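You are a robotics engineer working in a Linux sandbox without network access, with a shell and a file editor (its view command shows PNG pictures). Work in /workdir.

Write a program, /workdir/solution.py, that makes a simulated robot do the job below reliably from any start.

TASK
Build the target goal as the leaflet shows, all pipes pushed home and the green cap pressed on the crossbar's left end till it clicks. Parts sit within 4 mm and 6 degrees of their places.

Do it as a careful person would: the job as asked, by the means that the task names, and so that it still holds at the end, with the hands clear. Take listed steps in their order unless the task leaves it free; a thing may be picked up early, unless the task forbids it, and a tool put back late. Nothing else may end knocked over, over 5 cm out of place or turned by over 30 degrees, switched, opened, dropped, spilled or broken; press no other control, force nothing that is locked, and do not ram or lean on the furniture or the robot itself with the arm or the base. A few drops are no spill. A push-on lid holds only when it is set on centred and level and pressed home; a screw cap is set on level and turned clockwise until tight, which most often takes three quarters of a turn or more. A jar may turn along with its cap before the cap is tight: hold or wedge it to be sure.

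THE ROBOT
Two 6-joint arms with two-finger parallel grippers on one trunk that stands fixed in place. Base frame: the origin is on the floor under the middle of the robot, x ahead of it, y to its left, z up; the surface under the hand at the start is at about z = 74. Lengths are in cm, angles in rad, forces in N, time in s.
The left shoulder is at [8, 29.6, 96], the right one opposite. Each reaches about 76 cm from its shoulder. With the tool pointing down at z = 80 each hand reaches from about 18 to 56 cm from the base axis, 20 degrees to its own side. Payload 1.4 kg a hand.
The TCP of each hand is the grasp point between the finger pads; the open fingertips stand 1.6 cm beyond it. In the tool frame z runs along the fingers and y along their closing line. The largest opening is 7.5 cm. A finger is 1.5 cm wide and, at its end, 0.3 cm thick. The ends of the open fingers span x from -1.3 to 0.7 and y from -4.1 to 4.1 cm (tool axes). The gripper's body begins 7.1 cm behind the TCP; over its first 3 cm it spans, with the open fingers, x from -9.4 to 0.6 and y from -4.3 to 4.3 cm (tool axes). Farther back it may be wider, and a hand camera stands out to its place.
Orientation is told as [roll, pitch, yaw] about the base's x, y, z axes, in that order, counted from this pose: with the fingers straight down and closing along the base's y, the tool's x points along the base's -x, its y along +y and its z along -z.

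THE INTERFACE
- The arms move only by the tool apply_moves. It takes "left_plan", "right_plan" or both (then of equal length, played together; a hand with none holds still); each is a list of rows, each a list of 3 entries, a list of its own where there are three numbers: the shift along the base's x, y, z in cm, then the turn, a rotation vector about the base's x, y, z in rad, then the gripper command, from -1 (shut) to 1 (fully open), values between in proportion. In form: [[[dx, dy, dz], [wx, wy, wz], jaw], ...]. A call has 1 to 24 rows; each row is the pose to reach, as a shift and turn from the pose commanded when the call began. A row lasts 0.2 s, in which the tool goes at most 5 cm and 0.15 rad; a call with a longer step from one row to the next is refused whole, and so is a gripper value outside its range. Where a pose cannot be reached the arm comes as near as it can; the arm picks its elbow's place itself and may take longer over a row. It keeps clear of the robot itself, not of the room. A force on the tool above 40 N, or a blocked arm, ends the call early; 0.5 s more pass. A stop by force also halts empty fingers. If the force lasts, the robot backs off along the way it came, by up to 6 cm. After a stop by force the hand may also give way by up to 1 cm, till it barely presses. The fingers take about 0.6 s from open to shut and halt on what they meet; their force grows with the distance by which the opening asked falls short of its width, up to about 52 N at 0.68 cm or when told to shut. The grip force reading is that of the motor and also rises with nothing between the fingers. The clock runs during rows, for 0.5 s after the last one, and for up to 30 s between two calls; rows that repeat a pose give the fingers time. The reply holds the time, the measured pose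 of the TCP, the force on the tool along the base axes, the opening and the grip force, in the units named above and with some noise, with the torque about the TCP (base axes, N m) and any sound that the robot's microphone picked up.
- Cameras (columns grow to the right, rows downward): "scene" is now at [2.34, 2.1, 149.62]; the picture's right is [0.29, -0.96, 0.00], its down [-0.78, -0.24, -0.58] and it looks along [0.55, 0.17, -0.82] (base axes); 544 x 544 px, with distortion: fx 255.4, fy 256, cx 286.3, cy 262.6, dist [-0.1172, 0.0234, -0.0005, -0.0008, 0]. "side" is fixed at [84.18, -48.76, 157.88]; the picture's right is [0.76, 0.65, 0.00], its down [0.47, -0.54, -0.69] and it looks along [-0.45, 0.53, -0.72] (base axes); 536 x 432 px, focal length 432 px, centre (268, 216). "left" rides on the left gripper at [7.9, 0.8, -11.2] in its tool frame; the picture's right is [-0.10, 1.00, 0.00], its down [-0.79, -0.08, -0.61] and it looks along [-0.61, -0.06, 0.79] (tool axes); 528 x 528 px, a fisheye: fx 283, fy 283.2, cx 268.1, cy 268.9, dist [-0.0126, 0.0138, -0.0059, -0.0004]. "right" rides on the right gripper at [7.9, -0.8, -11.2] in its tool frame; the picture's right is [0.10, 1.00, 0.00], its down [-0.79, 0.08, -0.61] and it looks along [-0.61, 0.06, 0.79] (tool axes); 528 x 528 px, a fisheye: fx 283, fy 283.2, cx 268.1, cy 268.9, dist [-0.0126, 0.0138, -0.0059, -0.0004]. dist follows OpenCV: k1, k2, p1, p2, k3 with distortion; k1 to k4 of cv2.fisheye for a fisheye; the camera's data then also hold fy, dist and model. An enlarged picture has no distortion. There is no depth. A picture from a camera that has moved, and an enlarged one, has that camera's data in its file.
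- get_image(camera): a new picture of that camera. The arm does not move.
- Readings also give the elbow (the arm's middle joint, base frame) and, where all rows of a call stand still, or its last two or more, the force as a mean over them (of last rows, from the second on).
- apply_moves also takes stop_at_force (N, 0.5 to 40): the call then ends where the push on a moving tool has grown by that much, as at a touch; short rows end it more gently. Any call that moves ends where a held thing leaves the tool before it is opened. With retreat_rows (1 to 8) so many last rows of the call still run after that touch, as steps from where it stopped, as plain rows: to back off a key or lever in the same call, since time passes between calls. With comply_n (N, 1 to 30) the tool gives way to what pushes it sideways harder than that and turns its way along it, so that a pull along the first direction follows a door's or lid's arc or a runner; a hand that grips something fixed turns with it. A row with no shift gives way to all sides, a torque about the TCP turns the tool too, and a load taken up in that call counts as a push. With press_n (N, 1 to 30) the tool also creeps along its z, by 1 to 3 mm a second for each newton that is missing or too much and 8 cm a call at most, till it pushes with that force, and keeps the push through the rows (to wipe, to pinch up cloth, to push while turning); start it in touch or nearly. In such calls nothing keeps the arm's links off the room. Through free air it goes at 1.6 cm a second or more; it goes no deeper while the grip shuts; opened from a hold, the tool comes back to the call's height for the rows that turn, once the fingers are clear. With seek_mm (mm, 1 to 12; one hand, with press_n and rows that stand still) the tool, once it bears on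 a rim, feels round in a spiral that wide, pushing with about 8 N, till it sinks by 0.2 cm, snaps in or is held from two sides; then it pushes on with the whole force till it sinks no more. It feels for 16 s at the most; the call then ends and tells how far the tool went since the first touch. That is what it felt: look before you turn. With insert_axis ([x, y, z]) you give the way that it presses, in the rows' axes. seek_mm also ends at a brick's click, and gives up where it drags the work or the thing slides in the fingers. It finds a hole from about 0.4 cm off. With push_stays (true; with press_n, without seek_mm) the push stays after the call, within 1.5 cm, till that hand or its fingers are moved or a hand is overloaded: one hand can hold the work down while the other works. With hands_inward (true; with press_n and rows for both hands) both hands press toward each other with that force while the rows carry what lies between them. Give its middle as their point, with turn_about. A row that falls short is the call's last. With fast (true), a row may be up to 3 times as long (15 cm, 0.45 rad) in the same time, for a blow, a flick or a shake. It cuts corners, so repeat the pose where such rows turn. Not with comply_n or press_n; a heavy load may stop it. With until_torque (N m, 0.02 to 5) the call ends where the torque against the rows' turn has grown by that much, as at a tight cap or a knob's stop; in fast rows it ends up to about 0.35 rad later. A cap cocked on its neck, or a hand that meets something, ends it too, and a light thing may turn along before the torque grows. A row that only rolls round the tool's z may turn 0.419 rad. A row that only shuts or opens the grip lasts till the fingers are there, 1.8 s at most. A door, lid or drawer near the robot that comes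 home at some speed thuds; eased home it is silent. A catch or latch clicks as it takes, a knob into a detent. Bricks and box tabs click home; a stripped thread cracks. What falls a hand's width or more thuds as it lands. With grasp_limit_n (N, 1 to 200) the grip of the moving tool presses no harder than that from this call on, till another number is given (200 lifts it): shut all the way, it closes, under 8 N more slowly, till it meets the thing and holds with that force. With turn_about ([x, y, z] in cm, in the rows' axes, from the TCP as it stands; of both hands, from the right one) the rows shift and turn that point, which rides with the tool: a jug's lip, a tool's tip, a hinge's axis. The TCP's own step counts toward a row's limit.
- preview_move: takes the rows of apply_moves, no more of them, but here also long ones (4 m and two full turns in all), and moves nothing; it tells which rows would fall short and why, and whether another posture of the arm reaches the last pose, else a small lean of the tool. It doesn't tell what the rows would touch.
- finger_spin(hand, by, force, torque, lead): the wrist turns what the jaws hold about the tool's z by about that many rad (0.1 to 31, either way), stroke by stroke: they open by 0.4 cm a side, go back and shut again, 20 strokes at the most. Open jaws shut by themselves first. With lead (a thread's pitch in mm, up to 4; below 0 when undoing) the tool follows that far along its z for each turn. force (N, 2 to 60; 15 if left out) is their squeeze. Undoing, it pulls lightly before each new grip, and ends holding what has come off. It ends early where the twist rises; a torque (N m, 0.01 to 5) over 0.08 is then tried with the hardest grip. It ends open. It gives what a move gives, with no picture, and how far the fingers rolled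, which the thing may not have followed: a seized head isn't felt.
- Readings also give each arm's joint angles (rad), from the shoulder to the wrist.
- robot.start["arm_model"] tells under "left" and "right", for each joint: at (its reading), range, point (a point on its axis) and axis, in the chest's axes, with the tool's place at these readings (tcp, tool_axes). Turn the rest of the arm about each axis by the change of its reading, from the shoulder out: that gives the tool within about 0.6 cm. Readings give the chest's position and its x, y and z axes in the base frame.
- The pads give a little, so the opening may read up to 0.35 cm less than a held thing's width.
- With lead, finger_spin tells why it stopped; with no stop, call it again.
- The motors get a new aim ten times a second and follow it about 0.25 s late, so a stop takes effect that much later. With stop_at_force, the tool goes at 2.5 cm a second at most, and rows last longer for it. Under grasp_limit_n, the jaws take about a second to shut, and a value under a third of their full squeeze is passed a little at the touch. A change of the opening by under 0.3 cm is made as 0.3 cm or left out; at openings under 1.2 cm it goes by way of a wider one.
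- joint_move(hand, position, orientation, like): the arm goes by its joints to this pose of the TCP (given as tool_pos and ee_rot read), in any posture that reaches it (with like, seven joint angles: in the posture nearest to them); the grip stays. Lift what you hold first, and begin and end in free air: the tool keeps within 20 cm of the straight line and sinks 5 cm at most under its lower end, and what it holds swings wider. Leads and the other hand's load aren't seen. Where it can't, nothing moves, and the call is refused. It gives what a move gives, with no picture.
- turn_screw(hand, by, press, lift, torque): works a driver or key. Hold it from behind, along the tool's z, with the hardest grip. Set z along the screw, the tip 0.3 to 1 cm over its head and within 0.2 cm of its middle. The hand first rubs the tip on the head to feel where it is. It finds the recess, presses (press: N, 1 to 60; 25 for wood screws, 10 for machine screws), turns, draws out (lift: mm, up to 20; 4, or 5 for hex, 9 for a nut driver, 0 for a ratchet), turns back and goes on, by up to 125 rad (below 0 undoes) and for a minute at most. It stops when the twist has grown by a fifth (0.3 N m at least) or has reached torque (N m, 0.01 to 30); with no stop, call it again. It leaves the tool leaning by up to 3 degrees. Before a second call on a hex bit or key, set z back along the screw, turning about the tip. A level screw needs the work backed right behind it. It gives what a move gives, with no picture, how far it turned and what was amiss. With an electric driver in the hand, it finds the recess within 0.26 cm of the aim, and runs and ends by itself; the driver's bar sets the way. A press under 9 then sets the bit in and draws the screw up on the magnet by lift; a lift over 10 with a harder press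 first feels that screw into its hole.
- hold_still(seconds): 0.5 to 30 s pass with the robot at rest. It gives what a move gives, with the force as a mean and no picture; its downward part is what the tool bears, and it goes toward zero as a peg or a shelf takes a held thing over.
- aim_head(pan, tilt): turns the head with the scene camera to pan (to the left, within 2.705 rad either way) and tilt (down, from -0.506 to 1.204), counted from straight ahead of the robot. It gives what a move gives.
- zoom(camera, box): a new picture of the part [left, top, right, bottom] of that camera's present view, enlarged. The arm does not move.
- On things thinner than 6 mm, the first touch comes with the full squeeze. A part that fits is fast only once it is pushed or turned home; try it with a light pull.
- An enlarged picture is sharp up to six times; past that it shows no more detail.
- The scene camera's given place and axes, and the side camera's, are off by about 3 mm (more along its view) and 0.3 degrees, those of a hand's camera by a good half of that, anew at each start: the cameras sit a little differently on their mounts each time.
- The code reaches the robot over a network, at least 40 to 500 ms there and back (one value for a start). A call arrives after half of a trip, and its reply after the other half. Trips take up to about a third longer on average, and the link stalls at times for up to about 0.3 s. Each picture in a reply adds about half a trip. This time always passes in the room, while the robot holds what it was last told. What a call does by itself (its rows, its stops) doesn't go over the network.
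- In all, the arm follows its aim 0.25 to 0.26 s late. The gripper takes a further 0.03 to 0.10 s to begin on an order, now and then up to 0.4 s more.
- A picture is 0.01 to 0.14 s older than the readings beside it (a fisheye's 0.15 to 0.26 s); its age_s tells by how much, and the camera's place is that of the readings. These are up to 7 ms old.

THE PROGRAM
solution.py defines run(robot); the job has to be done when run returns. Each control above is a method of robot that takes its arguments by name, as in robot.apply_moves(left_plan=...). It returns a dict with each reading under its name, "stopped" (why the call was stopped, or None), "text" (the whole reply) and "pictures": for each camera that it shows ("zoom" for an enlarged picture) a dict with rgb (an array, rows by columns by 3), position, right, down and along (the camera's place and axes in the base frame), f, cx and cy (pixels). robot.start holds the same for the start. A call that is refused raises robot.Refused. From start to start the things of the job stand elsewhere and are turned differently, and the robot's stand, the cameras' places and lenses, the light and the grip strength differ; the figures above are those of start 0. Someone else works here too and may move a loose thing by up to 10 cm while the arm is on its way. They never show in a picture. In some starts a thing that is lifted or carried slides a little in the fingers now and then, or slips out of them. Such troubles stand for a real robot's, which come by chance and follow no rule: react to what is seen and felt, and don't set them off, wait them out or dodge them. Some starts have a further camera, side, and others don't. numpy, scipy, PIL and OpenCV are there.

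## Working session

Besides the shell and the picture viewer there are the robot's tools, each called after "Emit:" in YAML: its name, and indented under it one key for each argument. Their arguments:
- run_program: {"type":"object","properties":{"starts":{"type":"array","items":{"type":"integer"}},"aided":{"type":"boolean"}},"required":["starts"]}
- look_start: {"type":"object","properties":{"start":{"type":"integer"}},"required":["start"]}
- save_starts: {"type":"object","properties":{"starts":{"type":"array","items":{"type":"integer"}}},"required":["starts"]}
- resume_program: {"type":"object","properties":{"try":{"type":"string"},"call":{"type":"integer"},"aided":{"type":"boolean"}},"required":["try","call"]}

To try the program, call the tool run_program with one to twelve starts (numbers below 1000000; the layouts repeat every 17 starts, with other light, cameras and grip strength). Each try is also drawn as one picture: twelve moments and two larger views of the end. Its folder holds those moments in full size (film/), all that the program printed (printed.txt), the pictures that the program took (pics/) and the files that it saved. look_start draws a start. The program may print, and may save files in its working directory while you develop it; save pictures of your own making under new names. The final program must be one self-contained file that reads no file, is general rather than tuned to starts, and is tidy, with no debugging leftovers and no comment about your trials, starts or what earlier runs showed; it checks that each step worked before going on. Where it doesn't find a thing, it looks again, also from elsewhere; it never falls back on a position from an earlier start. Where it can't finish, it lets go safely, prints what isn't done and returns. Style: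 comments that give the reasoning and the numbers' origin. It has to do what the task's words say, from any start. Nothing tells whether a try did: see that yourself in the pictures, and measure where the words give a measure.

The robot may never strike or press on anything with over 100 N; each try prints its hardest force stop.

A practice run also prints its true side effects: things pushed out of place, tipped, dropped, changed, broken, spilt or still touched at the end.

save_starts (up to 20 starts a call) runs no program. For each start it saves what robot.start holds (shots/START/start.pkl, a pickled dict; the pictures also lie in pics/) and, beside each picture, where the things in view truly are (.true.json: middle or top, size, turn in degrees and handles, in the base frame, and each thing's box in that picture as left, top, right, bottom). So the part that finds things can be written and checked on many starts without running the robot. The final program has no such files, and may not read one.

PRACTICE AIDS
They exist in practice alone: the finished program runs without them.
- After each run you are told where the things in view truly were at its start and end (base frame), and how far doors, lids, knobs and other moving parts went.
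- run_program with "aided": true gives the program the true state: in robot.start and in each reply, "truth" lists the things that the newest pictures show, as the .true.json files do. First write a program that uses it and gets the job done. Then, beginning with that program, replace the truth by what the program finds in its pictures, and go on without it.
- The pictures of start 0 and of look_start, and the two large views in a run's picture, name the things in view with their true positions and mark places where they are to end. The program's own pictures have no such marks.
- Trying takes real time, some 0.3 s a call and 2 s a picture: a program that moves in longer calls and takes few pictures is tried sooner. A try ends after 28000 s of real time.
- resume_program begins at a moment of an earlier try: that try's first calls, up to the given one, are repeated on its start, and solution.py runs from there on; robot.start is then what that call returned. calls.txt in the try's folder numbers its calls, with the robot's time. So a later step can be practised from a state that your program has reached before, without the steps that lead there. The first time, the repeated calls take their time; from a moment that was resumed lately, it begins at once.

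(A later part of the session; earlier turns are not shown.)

View /workdir/tmp/a.png

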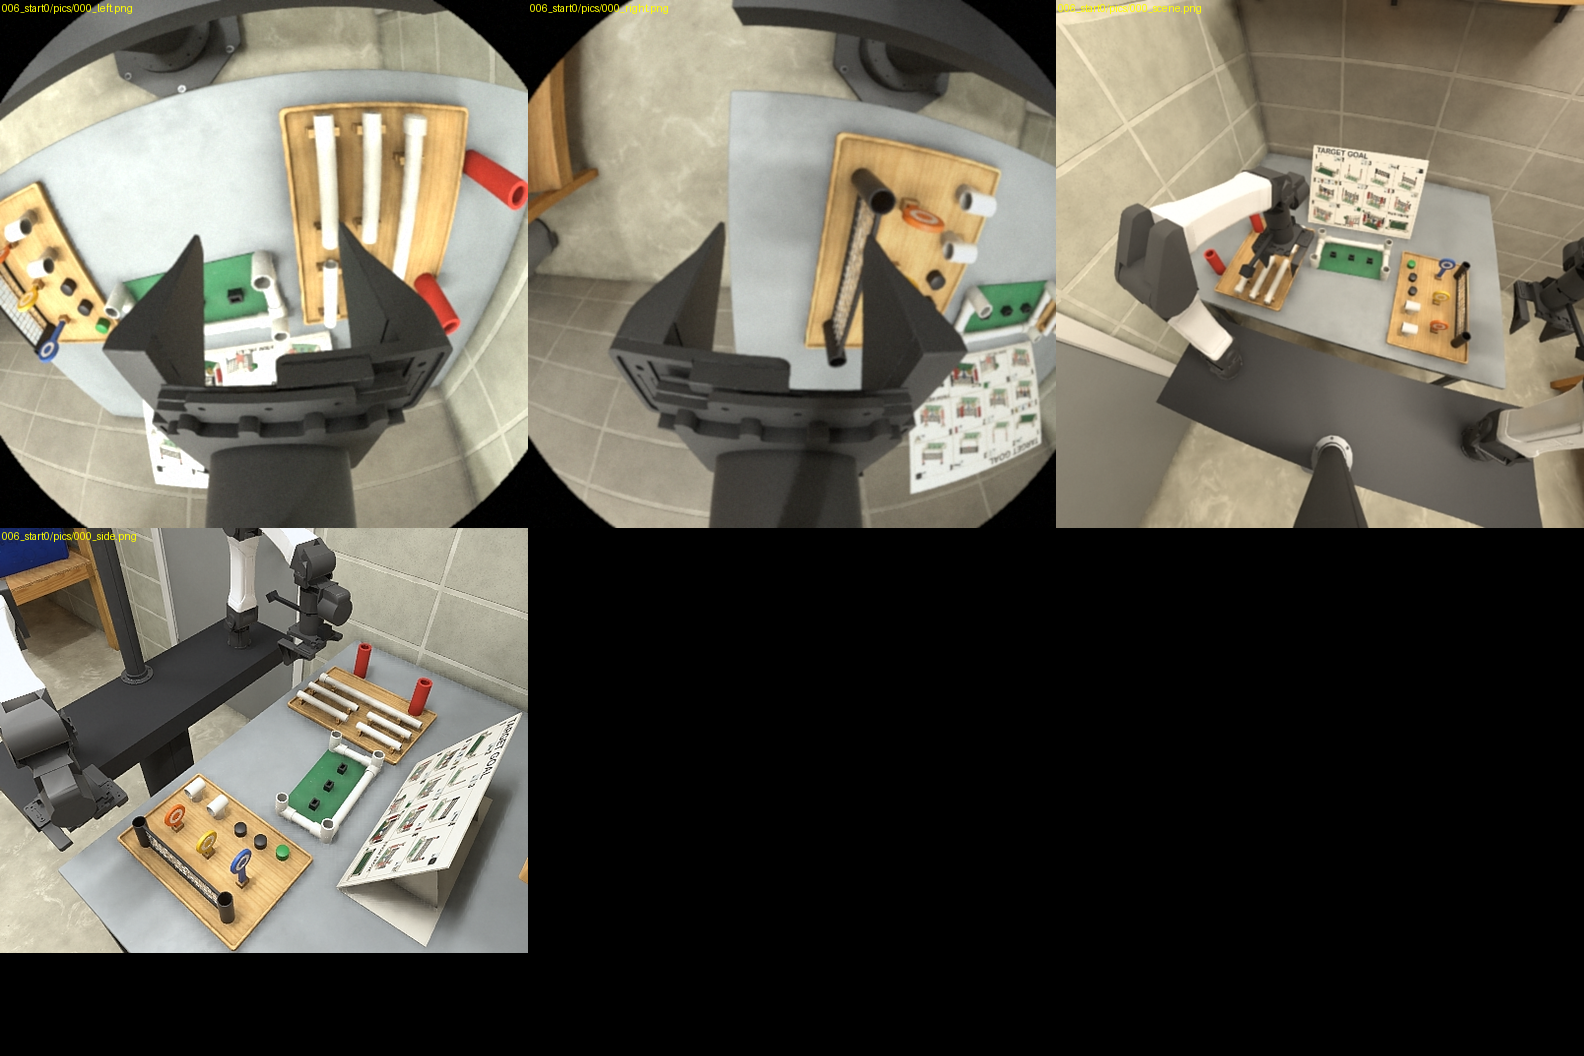

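```bash
cd /workdir && ls -la . src exp tmp runs && wc -l src/*.py && cat src/10_geometry.py src/20_parts.py
```

```text
.:
total 60
drwxr-xr-x  9 agent agent 4096 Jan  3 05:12 .
drwxr-xr-x 22 root  root  4096 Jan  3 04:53 ..
-rw-r--r--  1 agent agent 1226 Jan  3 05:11 dev.py
-rw-r--r--  1 agent agent 1979 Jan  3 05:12 dimfit.py
drwxr-xr-x  2 agent agent 4096 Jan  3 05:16 exp
-rw-r--r--  1 agent agent  737 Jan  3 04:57 mont.py
drwxr-xr-x  2 agent agent 4096 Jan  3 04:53 pics
-rw-r--r--  1 agent agent 1040 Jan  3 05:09 plot.py
drwxr-xr-x  8 agent agent 4096 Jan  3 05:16 runs
drwxr-xr-x 19 agent agent 4096 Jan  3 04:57 shots
-rw-r--r--  1 agent agent 5554 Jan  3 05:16 solution.py
drwxr-xr-x  2 agent agent 4096 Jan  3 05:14 src
drwxr-xr-x  3 agent agent 4096 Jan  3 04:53 start0
drwxr-xr-x  2 agent agent 4096 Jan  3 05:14 tmp

exp:
total 32
drwxr-xr-x 2 agent agent 4096 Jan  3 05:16 .
drwxr-xr-x 9 agent agent 4096 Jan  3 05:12 ..
-rw-r--r-- 1 agent agent 1337 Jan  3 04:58 base.py
-rw-r--r-- 1 agent agent  808 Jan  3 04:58 e1.py
-rw-r--r-- 1 agent agent 1675 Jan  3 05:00 e2.py
-rw-r--r-- 1 agent agent 2954 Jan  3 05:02 e3.py
-rw-r--r-- 1 agent agent 2409 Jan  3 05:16 e4.py
-rw-r--r-- 1 agent agent 1808 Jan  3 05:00 kin.py

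runs:
total 32
drwxr-xr-x 8 agent agent 4096 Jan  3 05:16 .
drwxr-xr-x 9 agent agent 4096 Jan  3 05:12 ..
drwxr-xr-x 4 agent agent 4096 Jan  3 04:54 001_start0
drwxr-xr-x 4 agent agent 4096 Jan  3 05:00 003_start0
drwxr-xr-x 4 agent agent 4096 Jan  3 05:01 004_start0
drwxr-xr-x 4 agent agent 4096 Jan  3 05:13 005_start10
drwxr-xr-x 4 agent agent 4096 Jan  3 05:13 005_start8
drwxr-xr-x 4 agent agent 4096 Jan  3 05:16 006_start0

src:
total 52
drwxr-xr-x 2 agent agent  4096 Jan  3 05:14 .
drwxr-xr-x 9 agent agent  4096 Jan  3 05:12 ..
-rw-r--r-- 1 agent agent  7930 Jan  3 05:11 10_geometry.py
-rw-r--r-- 1 agent agent  4315 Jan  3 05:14 20_parts.py
-rw-r--r-- 1 agent agent  4200 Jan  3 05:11 30_belief.py
-rw-r--r-- 1 agent agent 16040 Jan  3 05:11 40_vision.py
-rw-r--r-- 1 agent agent  3141 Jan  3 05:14 45_kinematics.py

tmp:
total 2536
drwxr-xr-x 2 agent agent    4096 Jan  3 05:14 .
drwxr-xr-x 9 agent agent    4096 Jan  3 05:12 ..
-rw-r--r-- 1 agent agent 1534600 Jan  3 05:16 a.png
-rw-r--r-- 1 agent agent 1016539 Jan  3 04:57 b.png
-rw-r--r-- 1 agent agent    4806 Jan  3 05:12 dim.py
-rw-r--r-- 1 agent agent    2220 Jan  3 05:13 hand.py
-rw-r--r-- 1 agent agent     407 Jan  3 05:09 j.py
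-rw-r--r-- 1 agent agent     590 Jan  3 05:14 k.py
-rw-r--r-- 1 agent agent     562 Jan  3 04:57 l.py
-rw-r--r-- 1 agent agent    1640 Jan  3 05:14 reg.py
-rw-r--r-- 1 agent agent     893 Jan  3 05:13 tri.py
  208 src/10_geometry.py
   91 src/20_parts.py
  105 src/30_belief.py
  323 src/40_vision.py
   66 src/45_kinematics.py
  793 total
import itertools

import cv2
import numpy as np
from scipy.spatial import ConvexHull
from scipy.spatial.transform import Rotation

# ======================================================================================
# Geometry. Lengths are in cm, angles in rad, poses are 4 x 4 matrices.
# ======================================================================================

X, Y, Z = np.eye(3)
DEG = np.pi / 180
norm = np.linalg.norm


def unit(v):
    return v / (norm(v, axis=-1, keepdims=True) + 1e-12)


def skew(v):
    return np.array([[0, -v[2], v[1]], [v[2], 0, -v[0]], [-v[1], v[0], 0.0]])


def rot(v):
    return cv2.Rodrigues(np.array(v, float))[0]


def rotvec(R):
    v = np.array([R[2, 1] - R[1, 2], R[0, 2] - R[2, 0], R[1, 0] - R[0, 1]]) / 2
    sin, cos = np.sqrt(v @ v), (R[0, 0] + R[1, 1] + R[2, 2] - 1) / 2
    if cos < -0.99:
        return Rotation.from_matrix(R).as_rotvec()
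    return v if sin < 1e-9 else v * np.arctan2(sin, cos) / sin


def pose(p=(0, 0, 0), R=None):
    T = np.eye(4)
    T[:3, 3] = p
    if R is not None:
        T[:3, :3] = R
    return T


def shift(v):
    return pose(v)


def turn(v, about=(0, 0, 0)):
    R = rot(v)
    return pose(about - R @ about, R)


def inv(T):
    return pose(-T[:3, :3].T @ T[:3, 3], T[:3, :3].T)


def apply(T, points):
    return np.asarray(points) @ T[:3, :3].T + T[:3, 3]


def adjoint(T):
    """Carries a small motion (shift, turn) from the axes of T to those of its parent."""
    A = np.zeros((6, 6))
    A[:3, :3] = A[3:, 3:] = T[:3, :3]
    A[:3, 3:] = skew(T[:3, 3]) @ T[:3, :3]
    return A


def swing(a, b):
    """The rotation vector of the shortest turn from direction a to direction b."""
    axis = np.cross(a, b)
    return unit(axis) * np.arctan2(norm(axis), np.dot(a, b))


def between(A, B, share):
    """The pose that lies a share of the straight way from A to B."""
    R = rot(share * rotvec(B[:3, :3] @ A[:3, :3].T)) @ A[:3, :3]
    return pose(A[:3, 3] + share * (B[:3, 3] - A[:3, 3]), R)


def gap(A, B):
    """Distance and angle between two poses."""
    return norm(A[:3, 3] - B[:3, 3]), norm(rotvec(A[:3, :3] @ B[:3, :3].T))


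def heading(v):
    return np.arctan2(v[1], v[0])


def spread(length, step, least=2):
    """Evenly spaced shares of a length, about a step apart, that leave out both ends."""
    n = max(least, int(length / step))
    return (np.arange(n)[:, None] + 0.5) / n


class Tube:
    """A round rod or pipe from a to b. `ends` tells which of its rims show as edges."""

    def __init__(self, a, b, radius, colour=None, bore=0.0, ends=(True, True)):
        self.a, self.b = np.array(a, float), np.array(b, float)
        self.radius, self.bore, self.colour, self.ends = radius, bore, colour, ends
        self.length = norm(self.b - self.a)
        self.axis = (self.b - self.a) / self.length
        self.centre, self.reach = (self.a + self.b) / 2, np.hypot(self.length / 2, radius)

    def _spokes(self, radius, step, least):
        u = unit(np.cross(self.axis, X if abs(self.axis[0]) < 0.7 else Y))
        angle = 2 * np.pi * spread(2 * np.pi * radius, step, least)
        return np.cos(angle) * u + np.sin(angle) * np.cross(self.axis, u)

    def edges(self, eye, step):
        """Yields points, tangents, outward directions and whether each is on the outline."""
        side = eye - self.a - (eye - self.a) @ self.axis * self.axis
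        if norm(side) > self.radius * 1.05:
            cos = self.radius / norm(side)
            across = np.cross(self.axis, unit(side)) * np.sqrt(1 - cos ** 2)
            line = self.a + spread(self.length, step) * (self.b - self.a)
            for out in (unit(side) * cos + across, unit(side) * cos - across):
                yield line + out * self.radius, self.axis, out, True
        for shown, centre, face in zip(self.ends, (self.a, self.b), (-self.axis, self.axis)):
            if not shown:
                continue
            out = self._spokes(self.radius, step, 12)
            rim, tangent = centre + out * self.radius, np.cross(self.axis, out)
            facing = (eye - centre) @ face > 0
            outline = (np.sum((eye - rim) * out, axis=1) > 0) != facing
            seen = outline | facing
            yield rim[seen], tangent[seen], out[seen] + face, outline[seen]
            if self.bore and facing:
                yield centre + out * self.bore, tangent, -out, False

    def hides(self, points, eye, grow):
        """Which points it hides from the eye when it is `grow` bigger all round."""
        start, ray = points - self.a, eye - points
        s, r = start @ self.axis, ray @ self.axis + 1e-9
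        t0, t1 = (-grow - s) / r, (self.length + grow - s) / r
        start, ray = start - s[:, None] * self.axis, ray - r[:, None] * self.axis
        rr = np.sum(ray * ray, axis=1) + 1e-9
        nearest = -np.sum(start * ray, axis=1) / rr
        miss = np.sum(start * start, axis=1) - nearest ** 2 * rr
        half = np.sqrt(np.maximum((self.radius + grow) ** 2 - miss, 0) / rr)
        first = np.maximum(np.maximum(np.minimum(t0, t1), nearest - half), 0)
        last = np.minimum(np.minimum(np.maximum(t0, t1), nearest + half), 1)
        hidden = first < last
        if self.bore > max(grow, 0):
            half = np.sqrt(np.maximum((self.bore - grow) ** 2 - miss, 0) / rr)
            hidden &= (first < nearest - half) | (last > nearest + half)
        return hidden

    def distance(self, points):
        """Signed distance from its outer surface."""
        along = (points - self.centre) @ self.axis
        radial = norm(points - self.centre - along[:, None] * self.axis, axis=1) - self.radius
        axial = np.abs(along) - self.length / 2
        return (np.hypot(np.maximum(radial, 0), np.maximum(axial, 0))
                + np.minimum(np.maximum(radial, axial), 0))

    def surface(self, step):
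        line = np.linspace(self.a, self.b, int(self.length / step) + 2)
        rings = line[:, None] + self.radius * self._spokes(self.radius, step, 6)
        return np.vstack([rings.reshape(-1, 3), self.a, self.b])


class Hull:
    """A convex solid with the given corners."""

    def __init__(self, corners, colour=None):
        self.corners, self.colour = np.array(corners, float), colour
        hull = ConvexHull(self.corners)
        planes = np.unique(hull.equations.round(6), axis=0)
        self.normals, self.offsets = planes[:, :3], planes[:, 3]
        self.creases = []
        for i, neighbours in enumerate(hull.neighbors):
            for j in neighbours:
                m, n = hull.equations[i, :3], hull.equations[j, :3]
                if i < j and m @ n < 0.999:
                    a, b = self.corners[np.intersect1d(hull.simplices[i], hull.simplices[j])]
                    self.creases.append((a, b, m, n))
        self.triangles = self.corners[hull.simplices]
        self.centre = self.corners.mean(axis=0)
        self.reach = norm(self.corners - self.centre, axis=1).max()

    def edges(self, eye, step):
        for a, b, m, n in self.creases:
            facing = (eye - a) @ m > 0, (eye - a) @ n > 0
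            if any(facing):
                yield a + spread(norm(b - a), step) * (b - a), unit(b - a), m + n, not all(facing)

    def hides(self, points, eye, grow):
        height = points @ self.normals.T + self.offsets - grow
        rate = (eye - points) @ self.normals.T + 1e-9
        t = -height / rate
        return (np.maximum(np.where(rate < 0, t, 0).max(axis=1), 0)
                < np.minimum(np.where(rate > 0, t, 1).min(axis=1), 1))

    def distance(self, points):
        return (points @ self.normals.T + self.offsets).max(axis=1)

    def surface(self, step):
        lines = [a + spread(norm(b - a), step, 0) * (b - a) for a, b, _, _ in self.creases]
        return np.vstack([self.corners, self.triangles.mean(axis=1)] + lines)


def box(xs, ys, zs, colour=None):
    return Hull(list(itertools.product(xs, ys, zs)), colour)


# ======================================================================================
# The kit. Sizes are measured from enlarged pictures. Each part has its origin in the
# middle of its underside as it is fitted, with z up, y to the left and x to the back.
# ======================================================================================

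TABLE = 74.0                 # height of the table top, from the robot's description
TRAY = 74.6                  # floor of the two trays
CRADLE = 76.83               # axis of a pipe on its cradles
PIPE, PIPE_BORE = 1.065, 0.78         # radii of half-inch pipe
FITTING, FITTING_BORE = 1.415, 1.18   # radii of sockets, caps and the tees' stems
HALF_WIDTH, HALF_DEPTH = 12.5, 6.0    # from the frame's middle to its four sockets
SOCKET_TOP, SOCKET_FLOOR = 5.86, 2.87
PLATE = 0.35                 # top of the frame's green plate
SLOT_X, SLOT_PITCH, SLOT_TOP = -0.5, 6.8, 2.15
SHORT, LONG = 12.97, 16.97   # lengths of the pipes
BAR_SHAFT, BAR = 31.3, 33.25  # the crossbar up to its collar, and with it
CAP_HEIGHT, CAP_DEPTH = 2.0, 1.8
NET_HEIGHT, PAD_HEIGHT = 8.0, 10.97
TEE_AXIS, TEE_HALF, TEE_DEPTH = 3.88, 2.19, 2.4
DISC = 2.6                   # radius of a target
TARGET_HEIGHT = {"yellow": 7.6, "blue": 11.6, "orange": 7.6}   # leaflet, left to right


def frame_shape():
    w, d, h, stub = HALF_WIDTH, HALF_DEPTH, FITTING, 3.4
    solids = [box((-7.2, d), (-w, w), (0, PLATE), "green"),
              Tube((d, stub - w, h), (d, w - stub, h), PIPE, "white", ends=(False, False))]
    for side in (1, -1):
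        y = side * w
        solids += [Tube((stub - d, y, h), (d - stub, y, h), PIPE, "white", ends=(False, False)),
                   Tube((d, y, h), (d, y - side * stub, h), FITTING, "white", ends=(False, True))]
        for x in (d, -d):
            end = x - np.sign(x) * stub
            solids += [Tube((x, y, 0), (x, y, SOCKET_TOP), FITTING, "white", FITTING_BORE),
                       Tube((x, y, 0.1), (x, y, SOCKET_FLOOR), FITTING - 0.1),
                       Tube((x, y, h), (end, y, h), FITTING, "white", ends=(False, True))]
    for y in (SLOT_PITCH, 0, -SLOT_PITCH):
        for dx, dy in ((0.83, 1.13), (0.44, 0.74)):      # the block, and the slot in it
            solids.append(box((SLOT_X - dx, SLOT_X + dx), (y - dy, y + dy), (PLATE, SLOT_TOP), "black"))
    return solids


def pipe_shape(length):
    return [Tube((0, 0, 0), (0, 0, length), PIPE, "white", PIPE_BORE)]


def bar_shape():
    """The crossbar runs along its z from the free end to the collar."""
    return [Tube((0, 0, 0), (0, 0, BAR_SHAFT), PIPE, "white", PIPE_BORE, (True, False)),
            Tube((0, 0, BAR_SHAFT), (0, 0, BAR), FITTING, "white")]


def cap_shape(colour):
    """The low dome on top has no edge of its own, so the model ends at the shoulder."""
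    return [Tube((0, 0, 0), (0, 0, CAP_HEIGHT), FITTING, colour)]


def pad_shape():
    return [Tube((0, 0, 0), (0, 0, PAD_HEIGHT), 1.99, "red", 1.33)]


def tee_shape():
    return [Tube((0, 0, 0), (0, 0, TEE_AXIS - 1.1), FITTING, "white", FITTING_BORE, (True, False)),
            Tube((0, -TEE_HALF, TEE_AXIS), (0, TEE_HALF, TEE_AXIS), 1.47, "white", 1.28)]


def net_shape():
    rail = (1.42 - HALF_WIDTH, HALF_WIDTH - 1.42)
    sleeves = [Tube((0, y, 0), (0, y, NET_HEIGHT), 1.46, "black", 1.29) for y in (HALF_WIDTH, -HALF_WIDTH)]
    rails = [box((-0.25, 0.25), rail, zs, "black") for zs in ((0, 0.8), (NET_HEIGHT - 0.8, NET_HEIGHT))]
    return sleeves + rails


def target_shape(colour):
    middle = TARGET_HEIGHT[colour] - DISC
    return [Tube((-0.4, 0, middle), (0.4, 0, middle), DISC, colour),
            box((-0.4, 0.4), (-0.7, 0.7), (0, middle - DISC + 0.12), colour)]


def gripper_shape(opening):
    """The gripper in its tool frame: the slide, the motor and two slanted fingers."""
    solids = [box((-9.4, 0.6), (-4.3, 4.3), (-9.3, -7.1)),
              Tube((-4.4, 0, -9.3), (-4.4, 0, -19.5), 3.0)]
    finger = [(0.6, 0, 1.5), (0.6, 0.3, 1.5), (-0.4, 0, 1.6), (-0.4, 0.3, 1.6),
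              (-1.5, 0, -7.1), (0.4, 2.6, -6.1), (0.4, 2.6, -7.1),
              (-7.4, 0, -6.1), (-7.4, 0, -7.1), (-8.4, 2.6, -6.1), (-8.4, 2.6, -7.1)]
    for side in (1, -1):
        solids.append(Hull([(x, side * (opening / 2 + y), z) for x, y, z in finger]))
    return solids
```

```bash
cd /workdir && cat src/30_belief.py src/40_vision.py src/45_kinematics.py
```

```text
# ======================================================================================
# What is known about the room: one Kalman filter over the poses of the parts, the hands
# and the cameras. Keeping them together matters, since the offset between a held part
# and its seat is known far better than where either of them is.
# ======================================================================================


def sigmas(shift_by, turn_by):
    return np.r_[np.broadcast_to(shift_by, 3), np.broadcast_to(turn_by, 3)]


class Belief:
    def __init__(self):
        self.P = np.zeros((0, 0))
        self.unknowns = []

    def add(self, unknown, sigma):
        n = len(self.P)
        self.P = np.pad(self.P, (0, len(sigma)))
        self.P[n:, n:] = np.diag(np.square(sigma))
        self.unknowns.append(unknown)
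        return slice(n, len(self.P))

    def save(self):
        return self.P.copy(), [u.value.copy() for u in self.unknowns]

    def restore(self, saved, step=None):
        """Goes back to a saved state, moved by `step` if one is given."""
        self.P = saved[0].copy()
        for unknown, value in zip(self.unknowns, saved[1]):
            unknown.value = value.copy() if step is None else unknown.moved(value, step[unknown.slot])


class Node:
    """An uncertain pose (`value`) relative to a parent, or to the base if it has none."""

    def __init__(self, belief, value, sigma, parent=None):
        self.belief, self.value, self.parent = belief, value, parent
        self.slot = belief.add(self, sigma)

    @staticmethod
    def moved(value, step):
        return value @ pose(step[:3], rot(step[3:]))

    @property
    def pose(self):
        return self.value if self.parent is None else self.parent.pose @ self.value

    def motion(self):
        """How it moves, in base axes, with each of the filter's unknowns."""
        G = np.zeros((6, len(self.belief.P))) if self.parent is None else self.parent.motion()
        G[:, self.slot] += adjoint(self.pose)
        return G

    def loosen(self, shift_by, turn_by, frame=None):
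        """Admits that it may have moved, along and about the axes of `frame`."""
        A = np.eye(6) if frame is None else adjoint(inv(self.pose) @ frame)
        self.belief.P[self.slot, self.slot] += A @ np.diag(sigmas(shift_by, turn_by) ** 2) @ A.T

    def fade(self, keep, sigma):
        """Lets an offset decay toward nought, with `sigma` as its lasting scatter."""
        P = self.belief.P
        self.value = between(np.eye(4), self.value, keep)
        P[self.slot] *= keep
        P[:, self.slot] *= keep
        P[self.slot, self.slot] += np.diag(sigma ** 2) * (1 - keep ** 2)

    def place(self, value, parent=None):
        """Forgets all about it and sets it anew."""
        self.value, self.parent = value, parent
        self.belief.P[self.slot] = 0
        self.belief.P[:, self.slot] = 0

    def attach(self, parent):
        """From now on it rides with another parent; it stays where it is."""
        T, G, P = self.pose, self.motion(), self.belief.P
        if parent is not None:
            G -= parent.motion()
        F = adjoint(inv(T)) @ G
        self.parent, self.value = parent, T if parent is None else inv(parent.pose) @ T
        rows = F @ P
        P[self.slot], P[:, self.slot] = rows, rows.T
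        P[self.slot, self.slot] = rows @ F.T

    def doubt(self, frame, other=None):
        """Standard deviations of its pose against another node, in the axes of `frame`."""
        G = adjoint(inv(frame)) @ (self.motion() - (0 if other is None else other.motion()))
        return np.sqrt(np.maximum(np.diag(G @ self.belief.P @ G.T), 0))


class Part(Node):
    def __init__(self, belief, name, solids):
        super().__init__(belief, np.eye(4), np.zeros(6))
        self.name, self.solids = name, solids
        self.colour = solids[0].colour
        self.skin = np.vstack([s.surface(1.5) for s in solids])
        self.middle = (self.skin.min(axis=0) + self.skin.max(axis=0)) / 2
        self.known = False      # its place is known
        self.fitted = False     # it is part of the goal

    @property
    def centre(self):
        return apply(self.pose, self.middle)


# ======================================================================================
# Pictures, and fitting the parts' edges to them.
# ======================================================================================

# Hue (middle and half width, degrees) and least saturation of the kit's colours.
HUES = {"red": (0, 13, 0.5), "orange": (20, 10, 0.66), "yellow": (49, 10, 0.68),
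        "green": (138, 38, 0.25), "blue": (222, 25, 0.42)}
BINS = 8                     # edge directions told apart in the coarse search


def ramp(value, low, high):
    return np.clip((value - low) / (high - low), 0, 1)


def sample(image, uv):
    """Bilinear values of an image at a 2-d array of places."""
    return cv2.remap(image, uv.astype(np.float32), None, cv2.INTER_LINEAR,
                     borderMode=cv2.BORDER_REPLICATE)


def camera_pose(picture):
    axes = np.array([picture["right"], picture["down"], picture["along"]]).T
    return pose(picture["position"], Rotation.from_matrix(axes).as_matrix())


class Lens:
    """The projection of one picture."""

    def __init__(self, picture):
        self.f = np.array([picture["f"], picture.get("fy") or picture["f"]])
        self.c = np.array([picture["cx"], picture["cy"]]) - 0.5   # to pixel indices
        self.dist, self.fisheye = picture.get("dist"), picture.get("model") == "fisheye"
        self.size = np.array(picture["rgb"].shape[1::-1])

    def project(self, points):
        """Pixels of points given in the camera's axes; far outside for those behind it."""
        xy, z = points[..., :2], points[..., 2:]
        if self.fisheye:
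            r = norm(xy, axis=-1, keepdims=True) + 1e-9
            angle = np.arctan2(r, z)
            bent = angle * np.polyval([*self.dist[::-1], 1], np.minimum(angle, 1.4) ** 2)
            return xy / r * bent * self.f + self.c
        xy = np.where(z > 0.1, xy / np.maximum(z, 0.1), 50.0)
        if self.dist is not None:
            k1, k2, p1, p2, k3 = self.dist
            x, y = xy[..., :1], xy[..., 1:]
            rr = np.minimum(x * x + y * y, 3.0)
            xy = (xy * (1 + rr * (k1 + rr * (k2 + rr * k3)) + 2 * (p1 * y + p2 * x))
                  + rr * np.array([p2, p1]))
        return xy * self.f + self.c

    def shows(self, uv, margin=3):
        inside = np.all((uv > margin) & (uv < self.size - 1 - margin), axis=-1)
        if self.fisheye:     # the lens leaves the picture's corners black
            inside &= norm(uv - self.c, axis=-1) < 0.56 * self.size[0] - margin
        return inside


class View(Lens):
    """A picture, the node of the camera that took it, and maps of its edges and colours."""

    def __init__(self, picture, camera, balance=(1, 1, 1)):
        super().__init__(picture)
        self.camera = camera
        self.rgb = np.asarray(picture["rgb"], np.float32) * np.float32(balance)
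        self.smooth = cv2.GaussianBlur(self.rgb, (0, 0), 0.9)
        self.gx = cv2.Scharr(self.smooth, cv2.CV_32F, 1, 0, scale=1 / 32)
        self.gy = cv2.Scharr(self.smooth, cv2.CV_32F, 0, 1, scale=1 / 32)
        # Most of a picture is plain, so a low quantile of the slope measures the grain.
        self.grain = max(0.25, float(np.quantile(np.hypot(self.gx, self.gy)[::3, ::3], 0.35)))
        self._colours, self._distances = {}, None

    def pixels(self, points):
        return self.project(apply(inv(self.camera.pose), points))

    def colour(self, name):
        """How well each pixel suits a colour of the kit, from 0 to 1."""
        if name not in self._colours:
            hue, sat, val = cv2.split(cv2.cvtColor(self.smooth / 255, cv2.COLOR_RGB2HSV))
            if name == "white":
                like = ramp(-sat, -0.36, -0.22) * ramp(val, 0.22, 0.42)
            elif name == "black":
                like = ramp(-val, -0.46, -0.32) * ramp(-sat * val, -0.19, -0.11)
            else:
                middle, width, least = HUES[name]
                off = np.abs((hue - middle + 180) % 360 - 180)
                like = (ramp(-off, -width - 3, -width + 2) * ramp(sat, least - 0.08, least + 0.04)
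                        * ramp(sat * val, 0.04, 0.1))
            self._colours[name] = like.astype(np.float32)
        return self._colours[name]

    def distances(self):
        """For each edge direction, the distance of each pixel from such an edge."""
        if self._distances is None:
            strongest = np.argmax(self.gx ** 2 + self.gy ** 2, axis=2)[..., None]
            gx, gy = (np.take_along_axis(g, strongest, 2)[..., 0] for g in (self.gx, self.gy))
            low = 1.2 + 1.5 * self.grain
            edge = cv2.Canny(np.int16(gx * 50), np.int16(gy * 50), low * 50, low * 100, L2gradient=True) > 0
            angle = np.arctan2(gy, gx) * BINS / np.pi
            self._distances = np.array([
                cv2.distanceTransform(
                    np.uint8(~(edge & (np.abs((angle - k + BINS / 2) % BINS - BINS / 2) < 1))),
                    cv2.DIST_L2, 3) for k in range(BINS)])
        return self._distances


def hidden(points, eye, blockers):
    """Which points are hidden by any of the blockers, each (pose, solids, growth)."""
    result = np.zeros(len(points), bool)
    rays = unit(points - eye)
    for T, solids, grow in blockers:
        back = inv(T)
        local, local_eye, local_rays = apply(back, points), apply(back, eye), rays @ T[:3, :3]
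        for solid in solids:
            to = solid.centre - local_eye
            near = (to @ to - (local_rays @ to) ** 2 < (solid.reach + abs(grow) * 2) ** 2) & ~result
            if near.any():
                result[near] = solid.hides(local[near], local_eye, grow)
    return result


class Edges:
    """Points along the edges of a part that a view should show, some pixels apart."""

    def __init__(self, view, part, blockers=(), T=None, spacing=5.0):
        T = part.pose if T is None else T
        eye = view.camera.pose[:3, 3]
        local_eye = apply(inv(T), eye)
        self.view, self.part = view, part
        columns = [[], [], [], [], []]
        for solid in part.solids:
            if solid.colour:
                step = spacing * max(norm(solid.centre - local_eye) - solid.reach / 2, 5) / view.f[0]
                for points, tangent, out, outline in solid.edges(local_eye, step):
                    n = len(points)
                    values = (points, np.broadcast_to(tangent, (n, 3)), np.broadcast_to(out, (n, 3)),
                              np.broadcast_to(outline, n), np.full(n, solid.colour))
                    for column, value in zip(columns, values):
                        column.append(value)
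        columns = [np.concatenate(column) for column in columns]
        points = apply(T, columns[0])
        keep = view.shows(view.pixels(points))
        keep[keep] = ~hidden(points[keep], eye, [(T, part.solids, -0.02), *blockers])
        self.points, self.tangents, self.outward, self.outline, self.colours = (c[keep] for c in columns)
        self.project(T)

    def __len__(self):
        return len(self.points)

    def project(self, T):
        """Sets the points' pixels, normals, and pixel motion per motion of the part."""
        to_camera = inv(self.view.camera.pose) @ T
        points = apply(to_camera, self.points)
        self.uv = self.view.project(points)
        slope = np.stack([self.view.project(points + 1e-3 * axis) - self.uv
                          for axis in to_camera[:3, :3].T], axis=2) * 1e3
        along = unit(np.einsum("nij,nj->ni", slope, self.tangents))
        normal = along[:, ::-1] * [1, -1]
        outward = np.einsum("nij,nj,ni->n", slope, self.outward, normal)
        self.normal = normal * np.where(outward < 0, -1, 1)[:, None]
        self.flow = np.concatenate([slope, np.cross(self.points[:, None], slope)], axis=2)

    def motion(self):
        """How the part moves against the camera, in its own axes, with each unknown."""
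        return adjoint(inv(self.part.pose)) @ (self.part.motion() - self.view.camera.motion())

    def colour_at(self, depth):
        """How well the picture suits the part's colour that many pixels inside each edge."""
        like = np.zeros(len(self))
        for name in set(self.colours):
            pick = self.colours == name
            like[pick] = sample(self.view.colour(name), (self.uv - depth * self.normal)[None, pick])[0]
        return like

    def match(self, reach):
        """Offset along its normal of each point's likeliest edge, and a weight from 0 to 1."""
        view, rows = self.view, np.arange(len(self))
        offsets = np.arange(-np.ceil(reach) - 1, np.ceil(reach) + 2)
        tangent = self.normal[:, ::-1] * [1, -1]
        line = self.uv[:, None] + offsets[None, :, None] * self.normal[:, None]
        gx, gy = (sum(sample(g, line + k * tangent[:, None]) for k in (-1.2, 0, 1.2)) / 3
                  for g in (view.gx, view.gy))
        nx, ny = self.normal[:, 0, None, None], self.normal[:, 1, None, None]
        rise = gx * nx + gy * ny
        across, along = norm(rise, axis=2), norm(gx * ny - gy * nx, axis=2)
        before, here, after = across[:, :-2], across[:, 1:-1], across[:, 2:]
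        floor = 0.6 + 2.0 * view.grain
        good = (here >= before) & (here > after) & (here > floor) & (along[:, 1:-1] < 0.45 * here)
        # A black part's outline can only get lighter outward.
        good &= ~((self.outline & (self.colours == "black"))[:, None] & (rise[:, 1:-1].sum(axis=2) < -12))
        strength = good * here / (here + 3 * floor)
        best = np.argmax(strength * np.sqrt(here) * np.exp(-(offsets[1:-1] / reach) ** 2), axis=1)
        a, b, c = before[rows, best], here[rows, best], after[rows, best]
        peak = np.clip((a - c) / np.minimum(2 * (a - 2 * b + c), -1e-6), -0.5, 0.5)
        return offsets[1:-1][best] + peak, strength[rows, best]

    def misfit(self, uv, reach, pick=slice(None)):
        """Mean cost of the picked points for each row of trial pixels: 0 if edges and colours suit."""
        view, normal = self.view, self.normal[pick]
        width, height = view.size

        def index(places):
            places = np.clip(places + 0.5, 0, [width - 1, height - 1]).astype(np.int32)
            return places[..., 1] * width + places[..., 0]

        bins = np.round(np.arctan2(normal[:, 1], normal[:, 0]) * BINS / np.pi).astype(np.int32) % BINS
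        cost = np.minimum(view.distances().ravel()[index(uv) + bins * width * height] / reach, 1)
        for name in set(self.colours[pick]):
            rim = (self.colours[pick] == name) & self.outline[pick]
            like = view.colour(name).ravel()
            cost[:, rim] += 0.6 * (1 - like[index(uv[:, rim] - 3 * normal[rim])])
            if name != "white":
                cost[:, rim] += 0.3 * like[index(uv[:, rim] + 3 * normal[rim])]
        return cost.mean(axis=1)


def coarse_step(belief, edge_sets, rng):
    """Searches the poses that the belief allows for the one whose edges suit the picture
    best, by narrowing a cloud of random trials, and returns the step to it."""
    total = sum(len(e) for e in edge_sets)
    picks = [rng.permutation(len(e))[:max(8, 200 * len(e) // total)] for e in edge_sets]
    flow = np.concatenate([(e.flow[k] @ e.motion()).reshape(-1, len(belief.P))
                           for e, k in zip(edge_sets, picks)])
    variance, axes = np.linalg.eigh(belief.P)
    root = axes * np.sqrt(np.maximum(variance, 0))
    variance, axes = np.linalg.eigh((flow @ root).T @ (flow @ root) / (len(flow) / 2))
    sway = np.sqrt(variance[variance > 1.0])         # pixels per standard deviation
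    if len(sway) == 0 or sway.max() < 2:
        return np.zeros(len(belief.P))
    basis = root @ axes[:, variance > 1.0]
    moves = np.float32(flow @ basis)
    reach = np.clip(sway.max() / 3, 3, 14)
    trials = rng.normal(size=(int(np.clip(200 * sway.max(), 600, 5000)), len(sway))) * 1.4
    trials[0] = 0
    while True:
        shifts = (np.float32(trials) @ moves.T).reshape(len(trials), -1, 2)
        cost, first = 0.004 * np.sum(trials ** 2, axis=1), 0
        for e, k in zip(edge_sets, picks):
            uv = np.float32(e.uv[k]) + shifts[:, first:first + len(k)]
            cost += e.misfit(uv, reach, k) * len(k) / shifts.shape[1]
            first += len(k)
        best = trials[np.argsort(cost)[:30]]
        if reach < 2.2:
            return basis @ best[0]
        reach *= 0.75
        scatter = rng.normal(size=(600, len(sway))) * np.minimum(0.6 * reach / sway, 0.7)
        trials = np.vstack([best, np.repeat(best, 20, axis=0) + scatter])


def refine(belief, edge_sets, prior, step, reaches):
    """Iterated Kalman update from the edges found near the predicted ones."""
    P = prior[0]
    for reach in reaches:
        belief.restore(prior, step)
        blocks = []
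        for e in edge_sets:
            e.project(e.part.pose)
            offset, weight = e.match(reach)
            # Blur and glare make a part look evenly fatter or thinner: a seventh unknown.
            J = np.c_[np.einsum("nij,ni->nj", e.flow, e.normal), e.outline]
            blocks.append((J, offset, weight, e.motion()))
        G = np.vstack([block[3] for block in blocks])
        GP = G @ P
        S, start = GP @ G.T, G @ step
        change = np.zeros((len(blocks), 7))
        for width in (2 * reach, reach, max(0.6 * reach, 1.5)):
            info, pull, fat = np.zeros_like(S), np.zeros(len(S)), []
            for i, ((J, offset, weight, _), e) in enumerate(zip(blocks, edge_sets)):
                k = slice(6 * i, 6 * i + 6)
                w = weight * np.maximum(1 - ((offset - J @ change[i]) / width) ** 2, 0) ** 2
                H, g = J.T @ (J * w[:, None]), J.T @ (w * offset)
                H[6, 6] += 1 / 0.4 ** 2
                fat.append((g[6] / H[6, 6], H[6, :6] / H[6, 6]))
                H, g = H[:6, :6] - np.outer(H[:6, 6], fat[-1][1]), g[:6] - H[:6, 6] * fat[-1][0]
                # However many points fit, the model is good to 0.1 mm and 0.1 degree only.
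                A = adjoint(shift(e.points.mean(axis=0)))
                damp = np.linalg.inv(np.eye(6) + H @ A @ np.diag(sigmas(0.01, 0.1 * DEG) ** 2) @ A.T)
                info[k, k], pull[k] = damp @ H, damp @ (g + H @ start[k])
            gain = np.linalg.inv(np.eye(len(S)) + info @ S)
            change[:, :6] = (S @ gain @ pull - start).reshape(-1, 6)
            change[:, 6] = [a - b @ c[:6] for (a, b), c in zip(fat, change)]
        step = GP.T @ gain @ pull
    belief.restore(prior, step)
    shrink = GP.T @ gain @ info @ GP
    belief.P = P - (shrink + shrink.T) / 2
    return step


def agreement(edges):
    """The share of a part's edge points that lie on an edge of the right colour."""
    edges.project(edges.part.pose)
    offset, weight = edges.match(2.5)
    coloured = np.maximum(edges.colour_at(2.0), edges.colour_at(4.0)) > 0.3
    near = np.abs(offset) < 1.2 + edges.view.f[0] / 1500
    counts = np.where(edges.outline, 1.0, 0.4)       # creases are often too faint to see
    return float(np.average((weight > 0) & near & (coloured | ~edges.outline), weights=counts))


def fit(belief, view, parts, blockers, rng, least=0.45):
    """Updates the belief from the edges of these parts in a view, unless they fit badly.
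    Returns the share of edge points that fit, or None if too little of them is in sight."""
    def trace():
        sets = [Edges(view, part, blockers(view, part)) for part in parts]
        sets = [e for e in sets if len(e) >= 8]
        return sets if sum(len(e) for e in sets) >= 14 else []

    prior, sets = belief.save(), trace()
    if not sets:
        return None
    step = coarse_step(belief, sets, rng)
    for reaches in ((5, 3.5), (2.5, 2)):
        belief.restore(prior, step)
        sets = trace()
        if not sets:
            belief.restore(prior)
            return None
        step = refine(belief, sets, prior, step, reaches)
    share = float(np.average([agreement(e) for e in sets], weights=[len(e) for e in sets]))
    if share < least:
        belief.restore(prior)
    return share


# ======================================================================================
# The arms' kinematics.
# ======================================================================================

JOINTS = [0, 1, 3, 4, 5, 6]          # the third of the seven listed joints is a dummy
DOWN = np.diag([-1.0, 1.0, -1.0])    # tool axes with the fingers straight down


def tool_axes(yaw=0.0, pitch=0.0, roll=0.0):
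    """A negative pitch points the fingers forward."""
    return rot(Z * yaw) @ rot(Y * pitch) @ rot(X * roll) @ DOWN


class Chain:
    def __init__(self, model, chest):
        self.zero = np.array(model["at"])[JOINTS]
        self.low, self.high = np.array(model["range"])[JOINTS].T
        self.points = apply(chest, np.array(model["point"])[JOINTS])
        self.axes = unit(np.array(model["axis"])[JOINTS]) @ chest[:3, :3].T
        axes = Rotation.from_matrix(np.array(model["tool_axes"]).T).as_matrix()
        self.tool = chest @ pose(model["tcp"], axes)
        self.cross = np.array([skew(a) for a in self.axes])
        self.cross2 = self.cross @ self.cross

    def links(self, q):
        """The tool's pose, and a point on each joint's axis with its direction."""
        angle = (q - self.zero)[:, None, None]
        T = np.zeros((6, 4, 4))
        T[:, :3, :3] = np.sin(angle) * self.cross + (1 - np.cos(angle)) * self.cross2
        T[:, :3, 3] = -(T[:, :3, :3] @ self.points[:, :, None])[..., 0]
        T += np.eye(4)
        for i in range(1, 6):
            T[i] = T[i - 1] @ T[i]
        points = (T[:, :3, :3] @ self.points[:, :, None])[..., 0] + T[:, :3, 3]
        return T[5] @ self.tool, points, (T[:, :3, :3] @ self.axes[:, :, None])[..., 0]

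    def forward(self, q):
        return self.links(q)[0]

    def jacobian(self, q):
        """The tool's pose, and its shift and turn per turn of each joint."""
        T, points, axes = self.links(q)
        a, r = axes.T, (T[:3, 3] - points).T
        return T, np.vstack([a[[1, 2, 0]] * r[[2, 0, 1]] - a[[2, 0, 1]] * r[[1, 2, 0]], a])

    def inverse(self, goal, q, margin=0.0):
        """Joint angles near q for a tool pose, and by about how many cm they miss it."""
        weight = np.array([1, 1, 1, 20, 20, 20.0])
        for _ in range(30):
            T, J = self.jacobian(q)
            error = np.concatenate([goal[:3, 3] - T[:3, 3], rotvec(goal[:3, :3] @ T[:3, :3].T)]) * weight
            J = J * weight[:, None]
            step = np.linalg.solve(J.T @ J + 0.05 * np.eye(6), J.T @ error)
            last, q = q, np.clip(q + step / max(1, 2 * np.abs(step).max()), self.low + margin, self.high - margin)
            if np.abs(q - last).max() < 1e-4:
                break
        return q, norm(error)

    def solve(self, goal, margin=0.06):
        """Joint angles, elbow up, that reach a pose with room to spare; else None."""
        wrist = apply(goal, (-4.4, 0, -16.7)) - self.points[0]
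        seed = np.array([heading(wrist) * self.axes[0, 2], 0.4, 1.5, 0.5, np.pi / 2, 0.0])
        q, miss = self.inverse(goal, seed, margin)
        return q if miss < 0.05 and q[2] > 0.25 else None    # a straight elbow steers badly
```

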